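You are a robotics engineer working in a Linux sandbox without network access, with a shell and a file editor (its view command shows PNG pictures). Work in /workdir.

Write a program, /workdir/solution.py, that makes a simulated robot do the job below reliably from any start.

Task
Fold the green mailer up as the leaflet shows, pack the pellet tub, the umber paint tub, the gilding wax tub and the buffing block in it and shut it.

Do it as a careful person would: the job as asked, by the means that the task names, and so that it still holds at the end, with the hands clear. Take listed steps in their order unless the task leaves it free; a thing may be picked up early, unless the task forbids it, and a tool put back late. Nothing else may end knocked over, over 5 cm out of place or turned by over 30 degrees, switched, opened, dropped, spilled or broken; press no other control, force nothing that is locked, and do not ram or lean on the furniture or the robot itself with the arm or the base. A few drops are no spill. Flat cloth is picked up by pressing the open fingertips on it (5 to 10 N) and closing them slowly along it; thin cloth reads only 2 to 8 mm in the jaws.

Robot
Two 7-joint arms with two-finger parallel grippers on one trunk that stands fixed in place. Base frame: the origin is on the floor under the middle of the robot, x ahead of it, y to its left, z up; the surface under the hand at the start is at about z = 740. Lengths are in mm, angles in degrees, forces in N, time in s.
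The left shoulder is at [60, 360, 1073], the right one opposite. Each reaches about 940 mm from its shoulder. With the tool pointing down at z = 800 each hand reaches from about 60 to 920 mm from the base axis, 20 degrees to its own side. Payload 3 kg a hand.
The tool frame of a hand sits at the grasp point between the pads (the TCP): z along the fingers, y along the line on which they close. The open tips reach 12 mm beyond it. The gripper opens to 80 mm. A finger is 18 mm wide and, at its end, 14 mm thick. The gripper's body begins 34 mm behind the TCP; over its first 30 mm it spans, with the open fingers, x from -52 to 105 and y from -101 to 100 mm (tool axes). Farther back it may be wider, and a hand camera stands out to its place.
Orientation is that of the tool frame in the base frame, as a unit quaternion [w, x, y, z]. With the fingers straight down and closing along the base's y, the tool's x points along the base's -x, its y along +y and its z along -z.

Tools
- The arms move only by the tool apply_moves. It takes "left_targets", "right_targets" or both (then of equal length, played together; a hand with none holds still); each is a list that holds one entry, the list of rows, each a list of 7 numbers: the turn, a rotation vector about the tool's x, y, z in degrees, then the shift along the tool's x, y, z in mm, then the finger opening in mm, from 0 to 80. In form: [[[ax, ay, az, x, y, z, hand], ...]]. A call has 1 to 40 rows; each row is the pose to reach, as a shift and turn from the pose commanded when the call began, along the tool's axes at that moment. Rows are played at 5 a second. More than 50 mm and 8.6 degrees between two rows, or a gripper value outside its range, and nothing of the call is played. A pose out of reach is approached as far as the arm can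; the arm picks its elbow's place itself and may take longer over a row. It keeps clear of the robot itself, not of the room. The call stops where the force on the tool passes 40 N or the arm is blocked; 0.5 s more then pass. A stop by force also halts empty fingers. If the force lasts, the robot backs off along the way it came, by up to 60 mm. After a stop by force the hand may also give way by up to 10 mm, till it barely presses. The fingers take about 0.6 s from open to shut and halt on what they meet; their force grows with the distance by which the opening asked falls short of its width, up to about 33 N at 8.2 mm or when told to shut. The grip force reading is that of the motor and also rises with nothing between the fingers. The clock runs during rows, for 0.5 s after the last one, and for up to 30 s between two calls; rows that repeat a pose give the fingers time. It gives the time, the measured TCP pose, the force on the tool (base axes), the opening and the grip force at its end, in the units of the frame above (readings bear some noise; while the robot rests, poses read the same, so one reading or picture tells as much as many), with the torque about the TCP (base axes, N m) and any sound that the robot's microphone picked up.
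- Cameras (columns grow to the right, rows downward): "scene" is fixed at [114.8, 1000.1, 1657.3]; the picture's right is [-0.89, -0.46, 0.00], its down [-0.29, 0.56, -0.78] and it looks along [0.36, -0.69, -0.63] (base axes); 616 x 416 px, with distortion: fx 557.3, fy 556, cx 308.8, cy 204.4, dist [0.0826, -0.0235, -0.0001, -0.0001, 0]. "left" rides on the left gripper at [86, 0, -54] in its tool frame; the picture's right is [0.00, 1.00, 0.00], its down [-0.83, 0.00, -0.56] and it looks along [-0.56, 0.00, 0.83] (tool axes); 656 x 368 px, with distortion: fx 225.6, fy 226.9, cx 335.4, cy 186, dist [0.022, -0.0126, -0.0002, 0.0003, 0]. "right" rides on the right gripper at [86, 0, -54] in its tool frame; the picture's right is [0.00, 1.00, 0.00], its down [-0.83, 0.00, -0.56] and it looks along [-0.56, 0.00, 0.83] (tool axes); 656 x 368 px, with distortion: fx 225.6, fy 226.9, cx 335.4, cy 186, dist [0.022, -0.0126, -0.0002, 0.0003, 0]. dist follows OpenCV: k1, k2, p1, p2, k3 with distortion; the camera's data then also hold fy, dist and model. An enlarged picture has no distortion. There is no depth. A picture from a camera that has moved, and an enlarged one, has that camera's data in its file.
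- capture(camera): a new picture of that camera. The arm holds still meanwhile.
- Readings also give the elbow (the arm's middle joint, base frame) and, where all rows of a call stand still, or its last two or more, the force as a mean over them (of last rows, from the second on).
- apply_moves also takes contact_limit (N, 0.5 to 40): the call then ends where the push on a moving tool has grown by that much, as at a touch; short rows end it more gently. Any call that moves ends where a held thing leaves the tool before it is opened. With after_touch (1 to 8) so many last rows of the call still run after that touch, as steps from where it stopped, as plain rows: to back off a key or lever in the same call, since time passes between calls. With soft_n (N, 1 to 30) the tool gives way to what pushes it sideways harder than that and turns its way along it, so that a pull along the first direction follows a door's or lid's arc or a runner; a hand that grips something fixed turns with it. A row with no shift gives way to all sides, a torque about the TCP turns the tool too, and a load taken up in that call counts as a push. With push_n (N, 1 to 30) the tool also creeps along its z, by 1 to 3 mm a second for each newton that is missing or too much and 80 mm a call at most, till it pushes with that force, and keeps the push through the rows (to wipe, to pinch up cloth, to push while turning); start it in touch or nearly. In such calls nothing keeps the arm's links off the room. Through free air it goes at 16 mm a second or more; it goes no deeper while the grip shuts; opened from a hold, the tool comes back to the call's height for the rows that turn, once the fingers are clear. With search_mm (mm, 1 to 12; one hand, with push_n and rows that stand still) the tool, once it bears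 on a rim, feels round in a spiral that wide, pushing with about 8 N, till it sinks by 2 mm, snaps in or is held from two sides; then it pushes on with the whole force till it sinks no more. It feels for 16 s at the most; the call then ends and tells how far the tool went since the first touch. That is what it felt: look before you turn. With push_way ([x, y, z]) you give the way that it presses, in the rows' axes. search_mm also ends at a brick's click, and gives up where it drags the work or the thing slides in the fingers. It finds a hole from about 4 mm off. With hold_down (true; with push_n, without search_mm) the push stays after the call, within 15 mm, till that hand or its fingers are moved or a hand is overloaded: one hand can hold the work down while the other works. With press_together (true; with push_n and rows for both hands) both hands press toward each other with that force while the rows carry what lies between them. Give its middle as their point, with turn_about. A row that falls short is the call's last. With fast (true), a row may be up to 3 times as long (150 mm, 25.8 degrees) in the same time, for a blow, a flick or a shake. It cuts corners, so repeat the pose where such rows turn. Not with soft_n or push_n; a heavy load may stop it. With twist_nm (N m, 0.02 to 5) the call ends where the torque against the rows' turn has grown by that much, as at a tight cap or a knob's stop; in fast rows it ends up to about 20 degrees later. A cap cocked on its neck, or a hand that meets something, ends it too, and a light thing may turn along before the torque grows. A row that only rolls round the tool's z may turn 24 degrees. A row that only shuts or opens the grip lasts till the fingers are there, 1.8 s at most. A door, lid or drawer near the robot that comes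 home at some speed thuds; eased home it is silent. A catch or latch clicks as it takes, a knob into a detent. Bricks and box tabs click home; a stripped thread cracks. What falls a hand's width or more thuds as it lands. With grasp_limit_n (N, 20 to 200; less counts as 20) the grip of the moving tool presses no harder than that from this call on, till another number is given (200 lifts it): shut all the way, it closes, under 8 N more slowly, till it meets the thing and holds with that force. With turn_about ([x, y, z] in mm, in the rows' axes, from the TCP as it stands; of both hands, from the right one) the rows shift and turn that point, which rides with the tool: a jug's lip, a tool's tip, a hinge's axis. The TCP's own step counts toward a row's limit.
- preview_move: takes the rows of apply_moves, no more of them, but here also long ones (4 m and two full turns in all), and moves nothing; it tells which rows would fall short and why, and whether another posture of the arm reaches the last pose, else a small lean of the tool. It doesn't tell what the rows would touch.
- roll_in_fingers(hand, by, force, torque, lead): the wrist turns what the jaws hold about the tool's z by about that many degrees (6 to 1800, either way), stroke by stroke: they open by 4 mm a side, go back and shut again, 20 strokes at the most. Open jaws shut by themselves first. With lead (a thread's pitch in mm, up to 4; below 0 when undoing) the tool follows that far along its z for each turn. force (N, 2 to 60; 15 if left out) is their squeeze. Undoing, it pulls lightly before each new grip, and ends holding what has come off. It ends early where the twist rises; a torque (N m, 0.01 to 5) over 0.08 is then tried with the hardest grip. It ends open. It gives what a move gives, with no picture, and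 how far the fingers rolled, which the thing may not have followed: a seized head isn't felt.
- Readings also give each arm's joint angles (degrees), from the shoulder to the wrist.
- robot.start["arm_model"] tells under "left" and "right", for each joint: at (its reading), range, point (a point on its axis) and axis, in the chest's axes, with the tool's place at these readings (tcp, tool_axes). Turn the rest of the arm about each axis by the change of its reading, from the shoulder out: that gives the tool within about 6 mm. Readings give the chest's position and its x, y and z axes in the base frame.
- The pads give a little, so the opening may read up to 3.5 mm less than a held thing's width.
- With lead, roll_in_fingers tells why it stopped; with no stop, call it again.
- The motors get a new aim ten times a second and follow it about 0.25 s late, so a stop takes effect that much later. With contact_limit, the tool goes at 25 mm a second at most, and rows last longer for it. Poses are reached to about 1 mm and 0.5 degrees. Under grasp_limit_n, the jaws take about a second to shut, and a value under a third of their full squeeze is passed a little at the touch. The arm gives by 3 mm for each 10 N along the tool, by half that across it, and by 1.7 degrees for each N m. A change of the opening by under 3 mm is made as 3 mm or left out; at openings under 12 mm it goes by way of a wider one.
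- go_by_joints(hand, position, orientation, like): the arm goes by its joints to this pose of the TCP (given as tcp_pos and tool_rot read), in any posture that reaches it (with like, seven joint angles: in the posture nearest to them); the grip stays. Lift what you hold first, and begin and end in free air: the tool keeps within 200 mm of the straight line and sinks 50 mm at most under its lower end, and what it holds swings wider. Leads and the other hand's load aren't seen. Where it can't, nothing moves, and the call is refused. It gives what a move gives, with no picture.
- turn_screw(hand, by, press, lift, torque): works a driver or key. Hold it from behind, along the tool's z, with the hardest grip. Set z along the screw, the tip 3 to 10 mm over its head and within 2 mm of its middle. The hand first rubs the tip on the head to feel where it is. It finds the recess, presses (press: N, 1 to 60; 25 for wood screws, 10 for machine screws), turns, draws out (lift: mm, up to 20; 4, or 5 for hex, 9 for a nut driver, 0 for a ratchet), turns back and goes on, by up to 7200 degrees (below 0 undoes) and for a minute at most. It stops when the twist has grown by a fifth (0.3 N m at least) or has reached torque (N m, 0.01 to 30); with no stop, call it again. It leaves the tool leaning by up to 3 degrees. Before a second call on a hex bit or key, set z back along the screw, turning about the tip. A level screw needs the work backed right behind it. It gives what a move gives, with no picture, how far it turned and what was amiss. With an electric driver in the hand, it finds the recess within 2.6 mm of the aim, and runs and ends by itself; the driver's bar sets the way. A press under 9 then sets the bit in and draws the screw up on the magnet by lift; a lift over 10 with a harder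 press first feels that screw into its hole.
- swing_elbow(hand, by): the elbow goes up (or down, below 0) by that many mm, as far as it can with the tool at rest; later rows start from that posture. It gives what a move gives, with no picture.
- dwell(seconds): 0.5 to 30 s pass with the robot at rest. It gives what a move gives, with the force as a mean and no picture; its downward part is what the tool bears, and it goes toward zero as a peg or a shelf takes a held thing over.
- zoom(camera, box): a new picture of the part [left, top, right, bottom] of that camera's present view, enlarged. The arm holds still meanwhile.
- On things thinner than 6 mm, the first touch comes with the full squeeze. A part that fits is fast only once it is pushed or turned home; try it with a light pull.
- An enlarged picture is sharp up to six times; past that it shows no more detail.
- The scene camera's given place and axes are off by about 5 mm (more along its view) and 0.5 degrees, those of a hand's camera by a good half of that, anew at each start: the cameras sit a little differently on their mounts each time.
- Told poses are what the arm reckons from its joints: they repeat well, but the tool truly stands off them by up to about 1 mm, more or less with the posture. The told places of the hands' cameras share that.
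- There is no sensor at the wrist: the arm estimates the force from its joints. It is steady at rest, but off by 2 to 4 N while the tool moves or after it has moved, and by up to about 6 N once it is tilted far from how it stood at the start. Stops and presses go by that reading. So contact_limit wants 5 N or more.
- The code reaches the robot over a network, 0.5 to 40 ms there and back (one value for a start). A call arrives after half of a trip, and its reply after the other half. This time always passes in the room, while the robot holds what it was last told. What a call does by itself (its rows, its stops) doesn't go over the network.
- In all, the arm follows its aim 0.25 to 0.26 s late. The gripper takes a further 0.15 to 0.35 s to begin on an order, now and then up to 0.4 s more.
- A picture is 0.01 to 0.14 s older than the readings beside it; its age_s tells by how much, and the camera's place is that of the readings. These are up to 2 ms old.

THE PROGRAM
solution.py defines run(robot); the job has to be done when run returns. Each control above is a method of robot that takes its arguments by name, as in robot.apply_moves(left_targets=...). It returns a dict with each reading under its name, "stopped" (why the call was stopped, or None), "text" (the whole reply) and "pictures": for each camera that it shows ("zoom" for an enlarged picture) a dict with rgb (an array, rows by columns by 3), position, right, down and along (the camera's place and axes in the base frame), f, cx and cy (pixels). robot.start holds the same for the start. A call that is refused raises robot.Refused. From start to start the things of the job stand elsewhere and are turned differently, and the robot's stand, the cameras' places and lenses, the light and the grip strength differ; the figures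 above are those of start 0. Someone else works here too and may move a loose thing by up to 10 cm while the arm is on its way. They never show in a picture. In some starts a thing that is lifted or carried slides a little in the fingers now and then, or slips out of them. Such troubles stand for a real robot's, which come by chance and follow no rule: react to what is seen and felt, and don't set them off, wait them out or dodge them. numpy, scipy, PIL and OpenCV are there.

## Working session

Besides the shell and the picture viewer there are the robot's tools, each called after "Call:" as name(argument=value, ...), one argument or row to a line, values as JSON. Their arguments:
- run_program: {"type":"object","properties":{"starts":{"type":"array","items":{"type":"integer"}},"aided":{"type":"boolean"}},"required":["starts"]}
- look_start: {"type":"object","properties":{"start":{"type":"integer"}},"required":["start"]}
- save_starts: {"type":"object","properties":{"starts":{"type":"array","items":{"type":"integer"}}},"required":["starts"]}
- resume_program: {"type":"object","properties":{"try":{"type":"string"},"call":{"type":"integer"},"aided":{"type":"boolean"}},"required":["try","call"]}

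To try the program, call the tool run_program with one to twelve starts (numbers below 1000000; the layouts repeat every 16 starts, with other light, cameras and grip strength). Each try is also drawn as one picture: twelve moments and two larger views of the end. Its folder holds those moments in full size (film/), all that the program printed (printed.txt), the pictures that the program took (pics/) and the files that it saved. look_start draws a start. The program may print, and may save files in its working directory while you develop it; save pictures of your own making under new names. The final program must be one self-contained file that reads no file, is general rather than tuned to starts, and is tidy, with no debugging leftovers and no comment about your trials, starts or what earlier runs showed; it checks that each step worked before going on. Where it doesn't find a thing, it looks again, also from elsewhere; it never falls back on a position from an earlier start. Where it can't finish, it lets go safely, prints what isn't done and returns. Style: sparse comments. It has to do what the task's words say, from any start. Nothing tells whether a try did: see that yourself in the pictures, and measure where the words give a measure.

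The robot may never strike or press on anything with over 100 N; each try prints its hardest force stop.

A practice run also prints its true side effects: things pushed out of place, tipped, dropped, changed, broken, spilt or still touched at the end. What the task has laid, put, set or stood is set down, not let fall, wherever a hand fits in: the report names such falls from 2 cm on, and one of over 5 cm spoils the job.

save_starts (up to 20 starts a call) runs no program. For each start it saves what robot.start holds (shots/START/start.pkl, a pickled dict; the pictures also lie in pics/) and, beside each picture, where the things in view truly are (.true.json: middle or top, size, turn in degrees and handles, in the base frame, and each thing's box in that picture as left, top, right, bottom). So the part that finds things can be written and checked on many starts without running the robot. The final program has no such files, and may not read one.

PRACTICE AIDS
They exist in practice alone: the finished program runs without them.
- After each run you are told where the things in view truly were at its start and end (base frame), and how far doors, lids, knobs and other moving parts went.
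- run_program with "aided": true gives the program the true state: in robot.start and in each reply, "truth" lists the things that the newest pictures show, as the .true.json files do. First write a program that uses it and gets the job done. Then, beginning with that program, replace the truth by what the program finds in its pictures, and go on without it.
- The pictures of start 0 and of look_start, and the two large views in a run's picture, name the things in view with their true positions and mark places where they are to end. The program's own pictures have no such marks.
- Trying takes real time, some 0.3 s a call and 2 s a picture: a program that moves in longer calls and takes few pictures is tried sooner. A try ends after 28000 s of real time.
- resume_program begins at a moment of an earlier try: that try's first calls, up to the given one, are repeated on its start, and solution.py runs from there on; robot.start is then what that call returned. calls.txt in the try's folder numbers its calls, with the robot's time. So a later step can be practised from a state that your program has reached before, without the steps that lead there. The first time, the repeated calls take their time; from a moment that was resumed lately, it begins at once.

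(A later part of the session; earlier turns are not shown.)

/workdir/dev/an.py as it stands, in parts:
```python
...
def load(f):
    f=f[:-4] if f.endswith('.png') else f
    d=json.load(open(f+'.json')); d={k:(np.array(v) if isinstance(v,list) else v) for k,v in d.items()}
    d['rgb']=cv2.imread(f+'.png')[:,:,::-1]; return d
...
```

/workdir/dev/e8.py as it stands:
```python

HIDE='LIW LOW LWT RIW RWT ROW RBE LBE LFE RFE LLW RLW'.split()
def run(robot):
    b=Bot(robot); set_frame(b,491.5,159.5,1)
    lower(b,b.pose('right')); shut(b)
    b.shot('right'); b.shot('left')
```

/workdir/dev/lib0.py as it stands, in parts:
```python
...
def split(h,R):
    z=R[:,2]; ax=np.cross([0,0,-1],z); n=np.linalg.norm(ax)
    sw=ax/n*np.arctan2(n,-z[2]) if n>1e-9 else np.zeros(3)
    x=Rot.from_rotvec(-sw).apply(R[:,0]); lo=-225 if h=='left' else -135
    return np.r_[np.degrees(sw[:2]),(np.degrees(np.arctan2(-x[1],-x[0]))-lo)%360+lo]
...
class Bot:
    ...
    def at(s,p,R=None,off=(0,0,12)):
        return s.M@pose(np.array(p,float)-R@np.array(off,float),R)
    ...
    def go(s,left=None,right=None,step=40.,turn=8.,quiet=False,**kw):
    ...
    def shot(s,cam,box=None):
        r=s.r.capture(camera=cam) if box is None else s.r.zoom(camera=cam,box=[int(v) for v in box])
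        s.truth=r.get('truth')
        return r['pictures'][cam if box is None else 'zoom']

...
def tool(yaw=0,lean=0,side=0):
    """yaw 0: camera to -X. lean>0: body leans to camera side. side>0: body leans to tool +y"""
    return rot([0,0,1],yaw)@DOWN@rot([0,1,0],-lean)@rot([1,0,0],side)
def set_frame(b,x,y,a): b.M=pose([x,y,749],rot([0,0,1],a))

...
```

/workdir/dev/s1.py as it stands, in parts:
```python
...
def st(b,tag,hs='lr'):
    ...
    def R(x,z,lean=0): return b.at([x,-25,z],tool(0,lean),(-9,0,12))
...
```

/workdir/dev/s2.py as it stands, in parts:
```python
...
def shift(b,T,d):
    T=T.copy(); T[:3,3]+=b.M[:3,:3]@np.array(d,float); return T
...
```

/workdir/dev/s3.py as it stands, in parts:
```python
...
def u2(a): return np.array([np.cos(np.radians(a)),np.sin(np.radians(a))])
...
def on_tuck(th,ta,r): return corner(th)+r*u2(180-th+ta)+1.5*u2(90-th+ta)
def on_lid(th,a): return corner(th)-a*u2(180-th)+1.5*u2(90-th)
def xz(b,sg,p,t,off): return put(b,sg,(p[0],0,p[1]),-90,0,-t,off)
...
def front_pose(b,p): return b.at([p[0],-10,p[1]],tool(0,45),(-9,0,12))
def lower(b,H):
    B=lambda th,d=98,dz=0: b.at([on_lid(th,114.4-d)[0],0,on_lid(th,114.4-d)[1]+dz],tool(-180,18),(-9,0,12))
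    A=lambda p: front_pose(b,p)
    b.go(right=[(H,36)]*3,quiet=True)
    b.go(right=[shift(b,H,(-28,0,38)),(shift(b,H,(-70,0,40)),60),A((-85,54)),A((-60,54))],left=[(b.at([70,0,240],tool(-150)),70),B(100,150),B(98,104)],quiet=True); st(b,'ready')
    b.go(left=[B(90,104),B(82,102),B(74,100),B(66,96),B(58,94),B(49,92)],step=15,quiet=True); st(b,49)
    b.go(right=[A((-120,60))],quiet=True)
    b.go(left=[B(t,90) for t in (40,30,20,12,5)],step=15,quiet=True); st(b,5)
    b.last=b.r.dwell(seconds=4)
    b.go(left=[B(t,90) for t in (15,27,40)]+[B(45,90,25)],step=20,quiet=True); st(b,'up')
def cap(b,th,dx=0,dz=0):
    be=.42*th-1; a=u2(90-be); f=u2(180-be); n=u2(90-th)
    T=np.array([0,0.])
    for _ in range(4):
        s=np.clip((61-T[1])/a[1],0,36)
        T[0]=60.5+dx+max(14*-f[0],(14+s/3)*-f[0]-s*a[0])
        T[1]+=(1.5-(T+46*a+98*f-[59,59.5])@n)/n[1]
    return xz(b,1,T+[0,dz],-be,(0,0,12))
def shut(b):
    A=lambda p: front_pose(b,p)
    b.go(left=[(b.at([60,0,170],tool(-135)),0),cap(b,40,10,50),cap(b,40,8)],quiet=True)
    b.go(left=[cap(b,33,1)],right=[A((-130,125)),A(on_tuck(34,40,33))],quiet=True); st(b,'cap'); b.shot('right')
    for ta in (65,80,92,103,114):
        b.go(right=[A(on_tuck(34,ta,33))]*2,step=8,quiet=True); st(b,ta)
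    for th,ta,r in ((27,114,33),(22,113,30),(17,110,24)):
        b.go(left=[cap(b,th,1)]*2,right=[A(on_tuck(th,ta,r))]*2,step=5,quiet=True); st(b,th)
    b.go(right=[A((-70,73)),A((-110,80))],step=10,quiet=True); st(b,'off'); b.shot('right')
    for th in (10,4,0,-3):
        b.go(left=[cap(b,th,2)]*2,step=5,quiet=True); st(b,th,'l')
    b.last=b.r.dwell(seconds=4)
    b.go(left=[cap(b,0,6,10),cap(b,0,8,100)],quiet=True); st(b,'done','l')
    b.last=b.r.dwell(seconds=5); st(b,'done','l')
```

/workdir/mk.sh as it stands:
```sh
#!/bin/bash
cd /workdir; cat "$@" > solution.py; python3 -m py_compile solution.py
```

```bash
cd /workdir && cat runs/049_start9/printed.txt; ls runs/049_start9 runs/049_start9/pics runs/049_start9/film
```

```text
# ready M[ 2 -1  1]y0t0 FW=90 L=-1 TF=58 l[ 84   0 159]F[0 0 0] r[-67 -11  47]F[ 1  0 -3] 154/176
# 49 M[ 0 -1  4]y0t2 BW=91 FW=91 L=37 TF=58 l[  9   0 127]F[5 1 2] r[-67 -11  47]F[-2  0 -2] 76/128
# 5 M[-18   0   1]y0t0 BW=91 FW=91 L=86 TF=57 l[-22   0  66]F[-1 -2  8] r[-126  -11   53]F[-1  0 -1] 74/133
# up M[-18   0   1]y0t0 BW=91 FW=91 L=51 TF=57 l[  6   0 146]F[ 0  0 -1] r[-126  -11   53]F[-1  0 -2] 128/161
# cap M[-6  1  1]y0t0 BW=91 FW=91 L=50 TF=68 l[78  0 38]F[ 0  0 -1] r[-75 -10 115]F[-1  0 -2] 82/90
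# 65 M[-1  1  1]y0t0 BW=91 FW=91 L=55 TF=73 l[78  1 38]F[ 0  0 -1] r[-72 -11 101]F[-2  0  0] 74/93
# 80 M[4 0 1]y0t0 BW=91 FW=91 L=57 TF=74 l[78  1 38]F[ 0  0 -1] r[-67 -11  94]F[-2  1 -1] 67/93
# 92 M[6 0 1]y0t0 BW=91 FW=91 L=58 TF=83 l[78  1 38]F[ 1  0 -1] r[-61 -11  90]F[-3  2  0] 62/92
# 103 M[6 0 1]y0t0 BW=90 FW=91 L=58 TF=94 l[78  1 38]F[ 2  0 -1] r[-56 -11  87]F[-2  0  0] 55/89
# 114 M[6 0 1]y0t0 BW=90 FW=91 L=56 TF=104 l[78  1 38]F[ 2  0 -1] r[-51 -10  85]F[-5  0 -1] 50/87
# 27 M[8 0 1]y0t0 BW=90 FW=91 L=62 TF=102 l[81  1 33]F[2 0 4] r[-53 -11  72]F[-2  2 -1] 51/89
# 22 M[8 0 1]y0t0 BW=90 FW=90 L=64 TF=100 l[82  0 32]F[ 0  0 10] r[-55 -11  66]F[-5  1  0] 51/90
# 17 M[8 0 1]y0t0 BW=89 FW=88 L=66 TF=96 l[84  0 33]F[ 0 -1 17] r[-58 -11  62]F[-2  1 -2] 54/94
# off M[8 0 1]y0t0 BW=89 FW=87 L=66 TF=94 l[84  0 33]F[ 0  0 16] r[-117  -11   73]F[ 0  1 -3] 112/132
# 10 M[8 0 1]y0t0 BW=86 FW=84 L=70 TF=88 l[87  0 33]F[ 0  2 26] 113/129
# 4 M[8 0 1]y0t0 BW=85 FW=84 L=71 TF=86 l[90  1 36]F[ 0  1 34] 113/126
  >> stopped in row 2 (left hand): the force on the tool passed its limit at 48 N (the readings are from after the stop); the commanded pose is now the measured one
# 0 M[8 0 1]y0t0 BW=90 FW=89 L=63 TF=66 l[93  0 37]F[0 1 1] 114/128
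# -3 M[8 0 1]y0t0 BW=91 FW=91 L=86 TF=51 l[92  0 20]F[ 5  0 13] 107/90
# done M[7 0 1]y0t0 BW=91 FW=91 L=53 TF=53 l[ 94   0 116]F[0 1 0] 111/156
# done M[7 0 1]y0t0 BW=91 FW=91 L=53 TF=53 l[ 94   0 116]F[0 1 0] 111/156
runs/049_start9:
calls.txt
film
film.png
pics
printed.txt
solution.py

runs/049_start9/film:
00_500s.png
01_500s.png
02_500s.png
03_527s.png
04_527s.png
05_527s.png
06_527s.png
07_527s.png
08_527s.png
09_552s.png
10_552s.png
11_552s.png

runs/049_start9/pics:
317_right.json
317_right.png
328_right.json
328_right.png
336_right.json
336_right.png
337_left.json
337_left.png
```

```bash
cd /workdir && python3 - <<'E'
s=open('dev/s3.py').read()
i=s.index('def lower(')
s=s[:i]+'''def lower(b,H):
    B=lambda th,d=98,dz=0: b.at([on_lid(th,114.4-d)[0],0,on_lid(th,114.4-d)[1]+dz],tool(-180,18),(-9,0,12))
    A=lambda p: front_pose(b,p)
    b.go(right=[(H,36)]*3,quiet=True)
    b.go(right=[shift(b,H,(-28,0,38)),(shift(b,H,(-70,0,40)),60),A((-85,54)),A((-60,54))],left=[(b.at([70,0,240],tool(-150)),70),B(100,150),B(98,106)],quiet=True); st(b,'ready')
    b.go(left=[B(90,106),B(82,105),B(74,104),B(66,103),B(58,102),B(50,100)],step=15,quiet=True); st(b,49)
    b.go(right=[A((-120,60))],quiet=True)
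    b.go(left=[B(t,d) for t,d in ((42,94),(34,88),(26,83),(18,79),(11,76),(5,74))],step=15,quiet=True); st(b,5)
    b.last=b.r.dwell(seconds=4)
    b.go(left=[B(t,74) for t in (15,27,40)]+[B(45,74,25)],step=20,quiet=True); st(b,'up')
def cap(b,th,dx=0,dz=0):
    be=.42*th-1; a=u2(90-be); f=u2(180-be); n=u2(90-th)
    T=np.array([0,0.])
    for _ in range(4):
        s=np.clip((61-T[1])/a[1],0,36)
        T[0]=60.5+1+max(14*-f[0],(14+s/3)*-f[0]-s*a[0])
        T[1]+=(1.5-(T+46*a+98*f-[59,59.5])@n)/n[1]
    return xz(b,1,T+[dx-6,dz],-be,(0,0,12))
def shut(b):
    A=lambda p: front_pose(b,p)
    b.go(left=[(b.at([60,0,170],tool(-135)),0),cap(b,40,14,50),cap(b,40,12)],quiet=True)
    b.go(left=[cap(b,33)],right=[A((-130,125)),A(on_tuck(34,40,33))],quiet=True); st(b,'cap')
    for ta in (65,80,92,103,116):
        b.go(right=[A(on_tuck(34,ta,33))]*2,step=8,quiet=True); st(b,ta)
    for th,ta,r in ((27,116,31),(22,115,26),(18,112,20)):
        b.go(left=[cap(b,th)]*2,right=[A(on_tuck(th,ta,r))]*2,step=5,quiet=True); st(b,th)
    b.go(right=[A((-70,80)),A((-110,85))],step=10,quiet=True); st(b,'off'); b.shot('right')
    for th in (12,8,4,0,-3):
        b.go(left=[cap(b,th,2)]*2,step=5,quiet=True); st(b,th,'l')
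    b.last=b.r.dwell(seconds=4)
    b.go(left=[cap(b,0,6,10),cap(b,0,8,100)],quiet=True); st(b,'done','l')
    b.last=b.r.dwell(seconds=5); st(b,'done','l')
'''
open('dev/s3.py','w').write(s)
E
./mk.sh dev/lib0.py dev/s1.py dev/s2.py dev/s3.py dev/e8.py
```

```text
(no output)
```

Call:
resume_program(
  try="runs/046_start9",
  call=244,
  aided=true,
)

```text
start 9: the program ran to its end; ended at 551 s after 29 calls; force stops 0; side effects: none; picture: runs/050_start9/film.png
truly, at the start (base frame, mm): green mailer middle [548.0, 164.0, 750.0], turned -89.0 degrees; pellet tub middle [699.0, 447.0, 764.0], turned -168.0 degrees; green mailer inside top [552.0, 164.0, 752.0], turned -89.0 degrees; umber paint tub middle [690.0, -82.0, 762.0], turned 137.0 degrees; gilding wax tub middle [480.0, -99.0, 760.0], turned 167.0 degrees; buffing block middle [696.0, -161.0, 760.0], turned -86.0 degrees; green mailer left outer wall middle [545.0, 291.0, 750.0], turned to 0.0 degrees (shut 90.0, open 0.0); green mailer left front ear middle [458.0, 283.0, 750.0], turned to -0.0 degrees (shut 90.0, open 0.0); green mailer left wall top middle [544.0, 324.0, 750.0], turned to -0.0 degrees (shut 90.0, open 0.0); green mailer left inner wall middle [543.0, 355.0, 750.0], turned to -0.0 degrees (shut 90.0, open 0.0); green mailer front wall middle [460.0, 162.0, 750.0], turned to 0.0 degrees (shut 90.0, open 0.0); green mailer left back ear middle [632.0, 287.0, 750.0], turned to 0.0 degrees (shut 90.0, open 0.0); green mailer right inner wall middle [552.0, -28.0, 750.0], turned to -0.0 degrees (shut 90.0, open 0.0); green mailer back wall middle [636.0, 166.0, 750.0], turned to -0.0 degrees (shut 90.0, open 0.0); packing board middle [639.0, 166.0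, 744.0], turned -89.0 degrees; green mailer right wall top middle [551.0, 4.0, 750.0], turned to -0.0 degrees (shut 90.0, open 0.0)
truly, at the end (base frame, mm): green mailer middle [417.0, 158.0, 750.0], turned -91.0 degrees; pellet tub middle [447.0, 201.0, 767.0], turned -169.0 degrees; green mailer inside top [421.0, 158.0, 752.0], turned -91.0 degrees; umber paint tub middle [448.0, 155.0, 765.0], turned 62.0 degrees; gilding wax tub middle [389.0, 196.0, 763.0], turned 54.0 degrees; buffing block middle [403.0, 115.0, 763.0], turned 0.0 degrees; green mailer front wall middle [359.0, 159.0, 779.0], turned to 90.6 degrees (shut 90.0, open 0.0); green mailer lid middle [459.0, 158.0, 864.0], turned to 15.4 degrees (shut 90.0, open 0.0); green mailer tuck flap middle [417.0, 158.0, 920.0], turned to 69.7 degrees (shut 90.0, open 0.0); green mailer right wall top middle [416.0, 63.0, 809.0], turned to 80.4 degrees (shut 90.0, open 0.0); green mailer right front ear middle [384.0, 63.0, 778.0], turned to 89.5 degrees (shut 90.0, open 0.0); green mailer right lid wing middle [437.0, 73.0, 859.0], turned to 95.4 degrees (shut 90.0, open 0.0); green mailer right inner wall middle [416.0, 67.0, 781.0], turned to 98.8 degrees (shut 90.0, open 0.0); green mailer right outer wall middle [416.0, 60.0, 780.0], turned to 89.6 degrees (shut 90.0, open 0.0); green mailer left wall top middle [419.0, 253.0, 809.0], turned to 82.6 degrees (shut 90.0, open 0.0); green mailer back wall middle [476.0, 157.0, 780.0], turned to 91.2 degrees (shut 90.0, open 0.0)
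truly, parts that move: green mailer left outer wall turns from 90 (shut) to 0 (open) degrees: 0 at the start, 0 to 0 on the way, 0 at the end; green mailer left front ear turns from 90 (shut) to 0 (open) degrees: -0 at the start, -0 to -0 on the way, -0 at the end; green mailer left wall top turns from 90 (shut) to 0 (open) degrees: -0 at the start, -0 to 82.6 on the way, 82.6 at the end; green mailer left inner wall turns from 90 (shut) to 0 (open) degrees: -0 at the start, -0 to 96.6 on the way, 96.6 at the end; green mailer front wall turns from 90 (shut) to 0 (open) degrees: 0 at the start, 0 to 91.3 on the way, 90.6 at the end; green mailer left back ear turns from 90 (shut) to 0 (open) degrees: 0 at the start, 0 to 89.5 on the way, 89.5 at the end; green mailer right inner wall turns from 90 (shut) to 0 (open) degrees: -0 at the start, -0 to 100.1 on the way, 98.8 at the end; green mailer back wall turns from 90 (shut) to 0 (open) degrees: -0 at the start, -0 to 91.3 on the way, 91.2 at the end
# ready M[ 1 -1  1]y0t0 FW=90 L=-1 TF=58 l[ 84   0 161]F[0 0 1] r[-66 -11  47]F[-1  0 -3] 156/176
# 49 M[ 3 -1  6]y0t5 BW=91 FW=91 L=36 TF=58 l[  5   0 134]F[4 1 2] r[-67 -11  47]F[-3  0 -2] 79/125
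# 5 M[-62  -1   1]y0t0 BW=91 FW=91 L=32 TF=58 l[-3  0 70]F[ 4  0 14] r[-126  -11   54]F[-2 -2  2] 93/146
# up M[-62   0   2]y0t0 BW=91 FW=91 L=15 TF=58 l[ 17   0 134]F[ 0  0 -1] r[-126  -11   54]F[-2  0  1] 132/161
# cap M[-62   0   1]y0t0 BW=91 FW=91 L=15 TF=58 l[72  1 38]F[0 0 1] r[-76 -11 115]F[-1 -1 -2] 76/85
# 65 M[-62  -1   1]y0t0 BW=90 FW=91 L=12 TF=76 l[72  1 38]F[1 0 0] r[-71 -12 101]F[-1  1 -2] 68/88
# 80 M[-62   0   1]y0t0 BW=90 FW=91 L=10 TF=87 l[73  1 38]F[4 0 0] r[-67 -11  95]F[-4  0  0] 63/90
# 92 M[-64   0   1]y0t0 BW=90 FW=91 L=8 TF=97 l[73  1 38]F[4 0 1] r[-62 -10  90]F[-3 -2 -2] 58/90
# 103 M[-65   0   1]y0t0 BW=90 FW=91 L=8 TF=105 l[73  1 38]F[3 0 2] r[-56 -11  87]F[-4  0 -3] 51/87
# 116 M[-65   0   1]y0t0 BW=90 FW=91 L=8 TF=112 l[73  1 38]F[3 0 2] r[-49 -11  85]F[-6  0 -2] 44/84
# 27 M[-63   0   1]y0t0 BW=90 FW=91 L=15 TF=119 l[74  1 33]F[1 0 1] r[-52 -11  74]F[-2  0 -1] 43/81
# 22 M[-63   0   1]y0t0 BW=90 FW=91 L=17 TF=120 l[76  1 29]F[ 2 -1  4] r[-55 -11  71]F[-3  0  0] 45/77
# 18 M[-63   0   1]y0t0 BW=91 FW=91 L=18 TF=121 l[78  1 27]F[ 3 -1  4] r[-57 -11  69]F[-2  0  1] 47/75
# off M[-64   0   1]y0t0 BW=91 FW=91 L=19 TF=70 l[78  1 26]F[ 0 -1  2] r[-116  -11   79]F[ 1 -1  0] 104/112
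# 12 M[-66   0   1]y-1t0 BW=91 FW=91 L=18 TF=70 l[81  1 23]F[-1  0  2] 104/104
# 8 M[-68   0   1]y-1t0 BW=91 FW=91 L=17 TF=70 l[82  1 21]F[0 1 2] 103/97
# 4 M[-71   0   1]y-2t0 BW=91 FW=91 L=15 TF=70 l[84  0 18]F[0 0 0] 103/89
# 0 M[-73   0   1]y-2t0 BW=91 FW=91 L=15 TF=70 l[85  0 16]F[1 0 1] 103/83
# -3 M[-74   0   1]y-2t0 BW=91 FW=91 L=15 TF=70 l[85  1 15]F[1 0 2] 103/78
# done M[-75   0   1]y-2t0 BW=91 FW=91 L=15 TF=70 l[ 91   1 116]F[ 0  1 -1] 108/154
# done M[-75   0   1]y-2t0 BW=91 FW=91 L=15 TF=70 l[ 91   1 116]F[ 0  1 -1] 108/154
```

```bash
cd /workdir && cat > dev/e8.py <<'E'

HIDE='LIW LOW LWT RIW RWT ROW RBE LBE LFE RFE LLW RLW'.split()
def run(robot):
    b=Bot(robot); set_frame(b,491.5,159.5,1)
    shut(b)
    b.shot('right'); b.shot('left')
E
./mk.sh dev/lib0.py dev/s1.py dev/s2.py dev/s3.py dev/e8.py
```

```text
(no output)
```

Call:
resume_program(
  try="runs/049_start9",
  call=251,
  aided=true,
)

```text
start 9: the program ran to its end; ended at 552 s after 22 calls; force stops 0; side effects: none; picture: runs/051_start9/film.png
truly, at the start (base frame, mm): green mailer middle [548.0, 164.0, 750.0], turned -89.0 degrees; pellet tub middle [699.0, 447.0, 764.0], turned -168.0 degrees; green mailer inside top [552.0, 164.0, 752.0], turned -89.0 degrees; umber paint tub middle [690.0, -82.0, 762.0], turned 137.0 degrees; gilding wax tub middle [480.0, -99.0, 760.0], turned 167.0 degrees; buffing block middle [696.0, -161.0, 760.0], turned -86.0 degrees; green mailer left outer wall middle [545.0, 291.0, 750.0], turned to 0.0 degrees (shut 90.0, open 0.0); green mailer left front ear middle [458.0, 283.0, 750.0], turned to -0.0 degrees (shut 90.0, open 0.0); green mailer left wall top middle [544.0, 324.0, 750.0], turned to -0.0 degrees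 (shut 90.0, open 0.0); green mailer left inner wall middle [543.0, 355.0, 750.0], turned to -0.0 degrees (shut 90.0, open 0.0); green mailer front wall middle [460.0, 162.0, 750.0], turned to 0.0 degrees (shut 90.0, open 0.0); green mailer left back ear middle [632.0, 287.0, 750.0], turned to 0.0 degrees (shut 90.0, open 0.0); green mailer right inner wall middle [552.0, -28.0, 750.0], turned to -0.0 degrees (shut 90.0, open 0.0); green mailer back wall middle [636.0, 166.0, 750.0], turned to -0.0 degrees (shut 90.0, open 0.0); packing board middle [639.0, 166.0, 744.0], turned -89.0 degrees; green mailer right wall top middle [551.0, 4.0, 750.0], turned to -0.0 degrees (shut 90.0, open 0.0)
truly, at the end (base frame, mm): green mailer middle [491.0, 160.0, 750.0], turned -89.0 degrees; green mailer front wall middle [431.0, 159.0, 779.0], turned to 89.3 degrees (shut 90.0, open 0.0); green mailer tuck flap middle [434.0, 159.0, 781.0], turned to 89.9 degrees (shut 90.0, open 0.0); green mailer back wall middle [549.0, 161.0, 780.0], turned to 91.1 degrees (shut 90.0, open 0.0); green mailer lid middle [491.0, 160.0, 808.0], turned to 89.7 degrees (shut 90.0, open 0.0); packing board middle [640.0, 166.0, 744.0], turned -89.0 degrees; green mailer right wall top middle [492.0, 65.0, 809.0], turned to 80.4 degrees (shut 90.0, open 0.0); green mailer left wall top middle [489.0, 255.0, 809.0], turned to 82.6 degrees (shut 90.0, open 0.0); green mailer right lid wing middle [491.0, 75.0, 786.0], turned to 95.5 degrees (shut 90.0, open 0.0); green mailer left lid wing middle [489.0, 245.0, 786.0], turned to 95.0 degrees (shut 90.0, open 0.0); green mailer right inner wall middle [492.0, 69.0, 781.0], turned to 98.8 degrees (shut 90.0, open 0.0); green mailer left inner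 wall middle [489.0, 251.0, 781.0], turned to 96.6 degrees (shut 90.0, open 0.0); green mailer right outer wall middle [492.0, 62.0, 780.0], turned to 89.6 degrees (shut 90.0, open 0.0); green mailer left outer wall middle [489.0, 259.0, 780.0], turned to 89.6 degrees (shut 90.0, open 0.0); clamp plate middle [665.0, 125.0, 539.0], turned -90.0 degrees; guide pin middle [585.0, 305.0, 514.0], turned -90.0 degrees
truly, parts that move: green mailer left outer wall turns from 90 (shut) to 0 (open) degrees: 0 at the start, 0 to 89.6 on the way, 89.6 at the end; green mailer left front ear turns from 90 (shut) to 0 (open) degrees: -0 at the start, -0 to -0 on the way, -0 at the end; green mailer left wall top turns from 90 (shut) to 0 (open) degrees: -0 at the start, -0 to 82.6 on the way, 82.6 at the end; green mailer left inner wall turns from 90 (shut) to 0 (open) degrees: -0 at the start, -0 to 96.6 on the way, 96.6 at the end; green mailer front wall turns from 90 (shut) to 0 (open) degrees: 0 at the start, 0 to 91.3 on the way, 89.3 at the end; green mailer left back ear turns from 90 (shut) to 0 (open) degrees: 0 at the start, 0 to 89.5 on the way, 89.5 at the end; green mailer right inner wall turns from 90 (shut) to 0 (open) degrees: -0 at the start, -0 to 100.1 on the way, 98.8 at the end; green mailer back wall turns from 90 (shut) to 0 (open) degrees: -0 at the start, -0 to 91.3 on the way, 91.1 at the end
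# cap M[-11   1   1]y-1t0 BW=91 FW=91 L=51 TF=68 l[71  0 38]F[ 0  0 -1] r[-76  -9 115]F[ 0 -1 -2] 76/83
# 65 M[-4  1  1]y0t0 BW=91 FW=91 L=57 TF=72 l[71  0 38]F[ 0  0 -1] r[-71 -10 101]F[-2  0  0] 67/87
# 80 M[-1  1  1]y0t0 BW=91 FW=91 L=59 TF=76 l[72  0 38]F[ 1  0 -1] r[-67 -10  95]F[-2  0  0] 62/88
# 92 M[-1  1  1]y0t0 BW=91 FW=91 L=59 TF=90 l[72  0 38]F[ 2  0 -1] r[-62 -10  90]F[-4  0  1] 57/88
# 103 M[0 1 1]y0t0 BW=90 FW=91 L=56 TF=104 l[72  0 38]F[ 3  0 -1] r[-56 -10  87]F[-4 -1  0] 50/85
# 116 M[0 1 1]y0t0 BW=90 FW=91 L=56 TF=115 l[72  0 38]F[ 4  0 -1] r[-50  -9  85]F[-5 -1 -2] 43/81
# 27 M[1 0 1]y0t0 BW=90 FW=91 L=61 TF=113 l[74  0 34]F[1 0 4] r[-53 -10  75]F[-2  1 -2] 43/82
# 22 M[2 0 1]y0t0 BW=90 FW=91 L=66 TF=110 l[76  0 31]F[3 0 5] r[-55 -10  70]F[-4  2  0] 44/78
# 18 M[2 0 1]y0t0 BW=91 FW=91 L=68 TF=106 l[78 -1 29]F[2 1 8] r[-57  -9  69]F[-4  1 -1] 46/76
# off M[1 0 1]y0t0 BW=91 FW=90 L=69 TF=103 l[77 -1 28]F[1 0 5] r[-116  -10   79]F[ 0  1 -3] 104/114
# 12 M[1 0 1]y0t0 BW=91 FW=90 L=74 TF=101 l[80 -1 25]F[-1  0  6] 104/105
# 8 M[1 0 1]y0t0 BW=91 FW=90 L=79 TF=99 l[82  0 21]F[1 1 4] 104/98
# 4 M[0 1 1]y0t0 BW=91 FW=90 L=83 TF=96 l[83  0 19]F[-1  0  5] 104/92
# 0 M[0 1 1]y0t0 BW=91 FW=89 L=87 TF=93 l[84  0 17]F[0 1 5] 103/85
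# -3 M[0 1 1]y0t0 BW=91 FW=89 L=90 TF=90 l[85  0 16]F[1 0 5] 103/79
# done M[0 1 1]y0t0 BW=91 FW=89 L=90 TF=90 l[ 89   0 116]F[1 0 0] 106/153
# done M[0 1 1]y0t0 BW=91 FW=89 L=90 TF=90 l[ 90   0 116]F[0 1 0] 106/153
```

View /workdir/runs/051_start9/film.png

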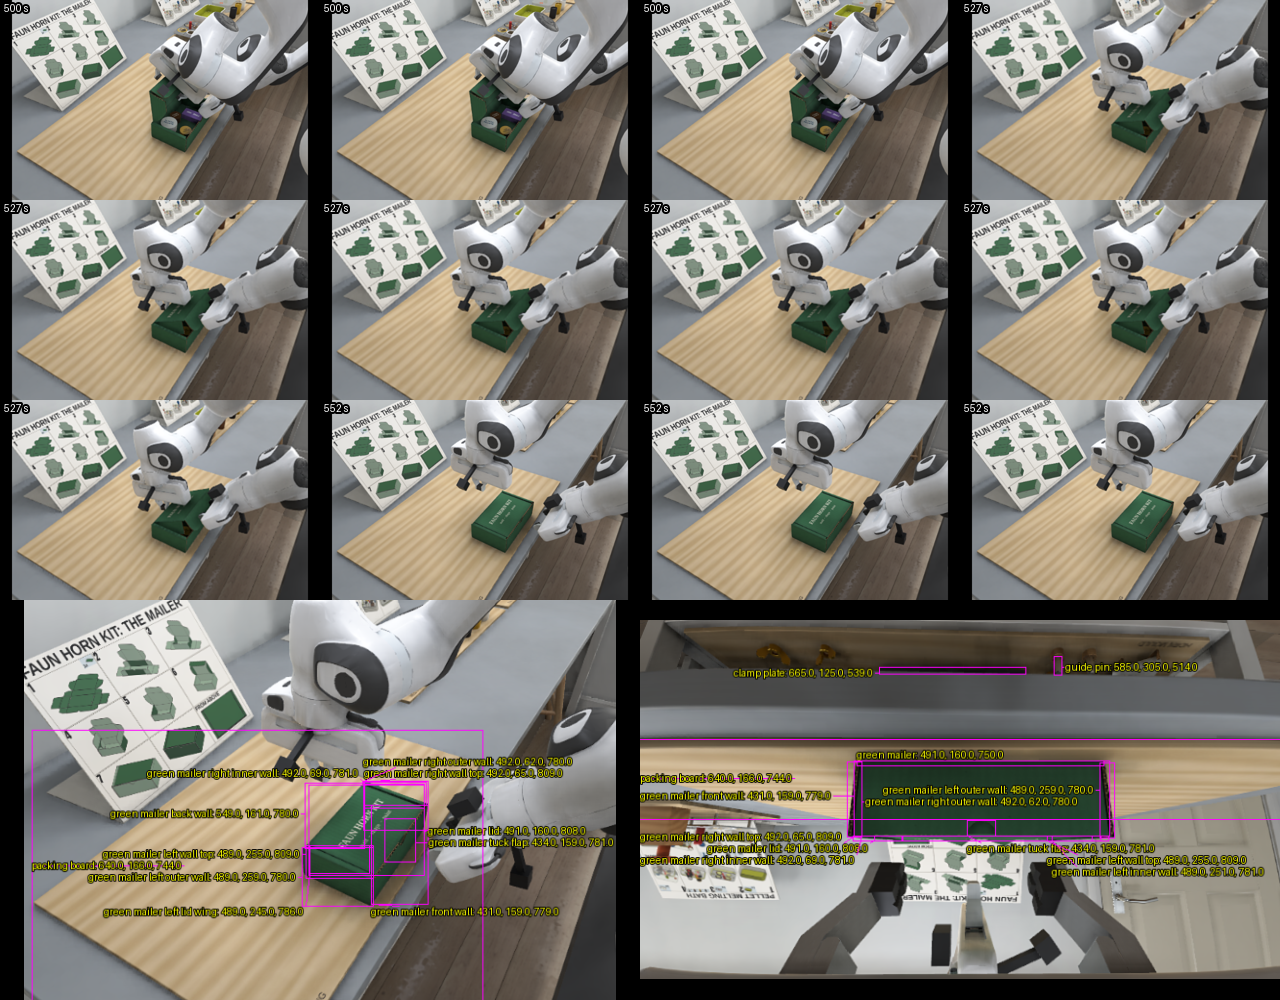

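```bash
cd /workdir; cp -r dev /workdir/dev_ctx5_backup
```

```text
(no output)
```

```bash
cd /workdir && cat dev/an.py | head -60; cat > dev/lay.py <<'E'
import json,glob,numpy as np,cv2
def truth(s):
    d={}
    for f in sorted(glob.glob(f'/workdir/shots/{s}/pics/*.true.json')):
        j=json.load(open(f)); j=j if isinstance(j,list) else j.get('things',j)
        for t in j: d[t['name']]=t
    return d
half=[(-117,0),(-117,95),(-115,95),(-113,124),(-100,149),(-61,149),(-61,163),(-54,219),(54,219),(61,163),(61,149),(100,149),(113,124),(115,95),(118,87),(124,105),(142,120),(167,135.5),(208,135.5),(224,87),(231,82.5),(263,82.5),(283,62),(283,0)]
OUT=np.array(half+[(x,-y) for x,y in half[::-1]],float)
def rect(c,s,a):
    a=np.radians(a);R=np.array([[np.cos(a),-np.sin(a)],[np.sin(a),np.cos(a)]])
    return np.array([(-1,-1),(1,-1),(1,1),(-1,1)])*np.array(s[:2])/2@R.T+c[:2]
if __name__=='__main__':
    ims=[]
    for s in range(16):
        d=truth(s); im=np.full((260,400,3),255,np.uint8)
        px=lambda P: np.int32(np.c_[200-(np.atleast_2d(P)[:,1]-50)*.29,260-(np.atleast_2d(P)[:,0]-230)*.29])
        m=d['green mailer']; a=np.radians(m['yaw']+90); R=np.array([[np.cos(a),-np.sin(a)],[np.sin(a),np.cos(a)]])
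        for n,t in d.items():
            if 'mailer' in n or t['centre'][2]<735: continue
            col={'pellet tub':(0,0,255),'umber paint tub':(0,70,140),'gilding wax tub':(0,200,255),'buffing block':(200,0,200)}.get(n,(140,140,140))
            cv2.polylines(im,[px(rect(np.array(t['centre']),t['size'],t['yaw']))],True,col,1 if col[0]==140 else 2)
        cv2.polylines(im,[px(OUT@R.T+m['centre'][:2])],True,(0,130,0),1)
        cv2.putText(im,str(s),(5,20),0,.6,(0,0,0),1); cv2.rectangle(im,(0,0),(399,259),(0,0,0),1); ims.append(im)
        B=d['packing board']; rel=lambda n: (np.round(np.array(d[n]['centre'][:2])-[B['centre'][0]-146,B['centre'][1]]).astype(int).tolist(),d[n]['tilt']) if n in d else None
        print(s,B['centre'],B['yaw']+90,'M',rel('green mailer')[0],m['yaw']+90,*[rel(n) for n in('pellet tub','umber paint tub','gilding wax tub','buffing block')])
    cv2.imwrite('/workdir/pics/lay.png',np.vstack([np.hstack(ims[i:i+4]) for i in range(0,16,4)]))
E
python3 dev/lay.py
```

```text
import sys; sys.path.insert(0,'/workdir/dev')
from lib0 import *
def load(f):
    f=f[:-4] if f.endswith('.png') else f
    d=json.load(open(f+'.json')); d={k:(np.array(v) if isinstance(v,list) else v) for k,v in d.items()}
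    d['rgb']=cv2.imread(f+'.png')[:,:,::-1]; return d
def ortho(pic,o,ex,ey,xr,yr,s):
    xs=np.arange(xr[0],xr[1],1/s); ys=np.arange(yr[0],yr[1],1/s)
    X,Y=np.meshgrid(xs,ys); P=np.array(o)+X[...,None]*np.array(ex)+Y[...,None]*np.array(ey)
    uv=project(pic,P.reshape(-1,3)).reshape(*X.shape,2).astype(np.float32)
    return cv2.remap(np.ascontiguousarray(pic['rgb'][:,:,::-1]),uv[...,0],uv[...,1],cv2.INTER_CUBIC)
def grid(im,xr,yr,s,d=10):
    o=im.copy()
    for x in range(int(np.ceil(xr[0]/d))*d,int(xr[1]),d):
        u=int(round((x-xr[0])*s)); cv2.line(o,(u,0),(u,im.shape[0]),(0,0,255),1)
    for y in range(int(np.ceil(yr[0]/d))*d,int(yr[1]),d):
        v=int(round((y-yr[0])*s)); cv2.line(o,(0,v),(im.shape[1],v),(0,0,255),1)
    o=cv2.addWeighted(o,.25,im,.75,0)
    for x in range(int(np.ceil(xr[0]/d/2))*d*2,int(xr[1]),2*d): cv2.putText(o,str(x),(int((x-xr[0])*s)-10,12),0,.4,(255,0,0),1)
    for y in range(int(np.ceil(yr[0]/d/2))*d*2,int(yr[1]),2*d): cv2.putText(o,str(y),(0,int((y-yr[0])*s)+4),0,.4,(255,0,0),1)
    return oTraceback (most recent call last):
  File "/workdir/dev/lay.py", line 25, in <module>
    B=d['packing board']; rel=lambda n: (np.round(np.array(d[n]['centre'][:2])-[B['centre'][0]-146,B['centre'][1]]).astype(int).tolist(),d[n]['tilt']) if n in d else None
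      ~^^^^^^^^^^^^^^^^^
KeyError: 'packing board'
```

View /workdir/pics/lay.png

```text
The path /workdir/pics/lay.png does not exist. Please provide a valid path.
```

```bash
cd /workdir && ls shots/0 shots/0/pics; head -c 600 shots/0/pics/*scene*.true.json; python3 - <<'E'
import sys; sys.path.insert(0,'dev')
from lay import truth
for s in range(16): print(s,[n for n in truth(s) if 'mailer' not in n])
E
```

```text
shots/0:
pics
start.pkl

shots/0/pics:
000_left.json
000_left.png
000_left.true.json
000_right.json
000_right.png
000_right.true.json
000_scene.json
000_scene.png
000_scene.true.json
{"time_s": 0.0, "things": [{"name": "green mailer", "centre": [536.0, 149.0, 750.0], "size": [196.0, 118.0, 3.0], "yaw": -90.0, "tilt": 0, "foot_top_z": [749.0, 752.0], "box": [280, 221, 363, 289]}, {"name": "pellet tub", "centre": [684.0, 474.0, 764.0], "size": [53.0, 53.0, 30.0], "yaw": 68.0, "tilt": 0, "foot_top_z": [749.0, 779.0], "box": [170, 309, 199, 338]}, {"name": "green mailer inside", "top": [540.0, 149.0, 752.0], "size": [152.0, 91.0], "yaw": -90.0}, {"name": "umber paint tub", "centre": [603.0, -212.0, 759.0], "size": [37.0, 37.0, 26.0], "yaw": -1.0, "tilt": 21, "foot_top_z": [7400 ['pellet tub', 'umber paint tub', 'gilding wax tub', 'buffing block']
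1 ['pellet tub', 'umber paint tub', 'gilding wax tub', 'buffing block', 'dial thermometer', 'packing board']
2 ['pellet tub', 'umber paint tub', 'gilding wax tub', 'buffing block']
3 ['pellet tub', 'umber paint tub', 'gilding wax tub', 'buffing block', 'packing board', 'dial thermometer']
4 ['pellet tub', 'umber paint tub', 'gilding wax tub', 'buffing block', 'packing board']
5 ['pellet tub', 'umber paint tub', 'gilding wax tub', 'buffing block', 'dial thermometer', 'packing board']
6 ['pellet tub', 'umber paint tub', 'gilding wax tub', 'buffing block', 'packing board', 'dial thermometer']
7 ['pellet tub', 'umber paint tub', 'gilding wax tub', 'buffing block', 'dial thermometer', 'packing board']
8 ['pellet tub', 'umber paint tub', 'gilding wax tub', 'buffing block', 'packing board', 'dial thermometer']
9 ['pellet tub', 'umber paint tub', 'gilding wax tub', 'buffing block', 'packing board']
10 ['pellet tub', 'umber paint tub', 'gilding wax tub', 'buffing block', 'dial thermometer']
11 ['pellet tub', 'umber paint tub', 'gilding wax tub', 'buffing block', 'packing board', 'dial thermometer']
12 ['pellet tub', 'umber paint tub', 'gilding wax tub', 'buffing block', 'dial thermometer', 'filling funnel']
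13 ['pellet tub', 'umber paint tub', 'gilding wax tub', 'buffing block', 'packing board']
14 ['pellet tub', 'umber paint tub', 'gilding wax tub', 'buffing block', 'dial thermometer', 'filling funnel']
15 ['pellet tub', 'umber paint tub', 'gilding wax tub', 'buffing block', 'dial thermometer']
```

```bash
cd /workdir && python3 - <<'E'
s=open('dev/lay.py').read()
s=s.replace("        m=d['green mailer']; a=","        m=d['green mailer']\n        if 'packing board' not in d: d['packing board']=dict(centre=[m['centre'][0]+91,m['centre'][1],744],size=[700,460,9],yaw=-90,guess=1)\n        a=")
s=s.replace("print(s,B['centre']","print(s,'?'*B.get('guess',0),B['centre']")
open('dev/lay.py','w').write(s)
E
python3 dev/lay.py
```

```text
0 ? [627.0, 149.0, 744] 0 M [55, 0] 0.0 ([203, 325], 0) ([122, -361], 21) ([-11, -331], 0) ([220, -223], 0)
1  [580.0, 191.0, 744.0] -1.0 M [55, 1] -1.0 ([199, 268], 0) ([-38, -204], 0) ([175, -249], 0) ([179, -324], 0)
2 ? [579.0, 25.0, 744] 0 M [55, 0] 0.0 ([173, 293], 0) ([179, -330], 0) ([245, -258], 0) ([157, -237], 0)
3  [583.0, 139.0, 744.0] 1.0 M [54, -2] 1.0 ([170, 320], 0) ([103, -394], 0) ([155, -332], 0) ([76, -291], 0)
4  [641.0, 73.0, 744.0] 0.0 M [35, -19] 5.0 ([166, 239], 0) ([32, -282], 0) ([57, -439], 0) ([230, -307], 0)
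5  [687.0, 20.0, 744.0] 1.0 M [142, -44] 127.0 ([123, 273], 0) ([202, -299], 0) ([152, -365], 17) ([24, -371], 17)
6  [530.0, -25.0, 744.0] 0.0 M [55, 0] 0.0 ([179, 260], 0) ([7, -362], 20) ([227, -286], 0) ([154, -328], 0)
7  [636.0, 123.0, 744.0] -1.0 M [23, 17] -1.0 ([149, 300], 0) ([130, -361], 20) ([35, -283], 0) ([170, -209], 0)
8  [580.0, 75.0, 744.0] 0.0 M [72, 32] -11.0 ([240, 230], 0) ([45, -257], 0) ([118, -372], 0) ([160, -242], 0)
9  [639.0, 166.0, 744.0] 1.0 M [55, -2] 1.0 ([206, 281], 0) ([197, -248], 0) ([-13, -265], 0) ([203, -327], 0)
10 ? [630.0, 25.0, 744] 0 M [55, 0] 0.0 ([215, 227], 0) ([4, -347], 0) ([237, -178], 0) ([108, -313], 0)
11  [676.0, -20.0, 744.0] 0.0 M [55, 0] 0.0 ([224, 224], 0) ([231, -333], 0) ([-11, -360], 21) ([83, -353], 13)
12 ? [709.0, 157.0, 744] 0 M [55, 0] 20.0 ([117, 302], 0) ([-27, -384], 0) ([176, -255], 0) ([155, -320], 0)
13  [548.0, 51.0, 744.0] 0.0 M [146, -44] 110.0 ([189, 332], 0) ([-45, -223], 0) ([73, -359], 23) ([173, -311], 0)
14 ? [593.0, 77.0, 744] 0 M [55, 0] 0.0 ([199, 265], 0) ([21, -326], 0) ([183, -274], 0) ([187, -359], 17)
15 ? [568.0, 193.0, 744] 0 M [55, 0] -3.0 ([200, 247], 0) ([12, -266], 0) ([230, -212], 0) ([153, -282], 0)
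```

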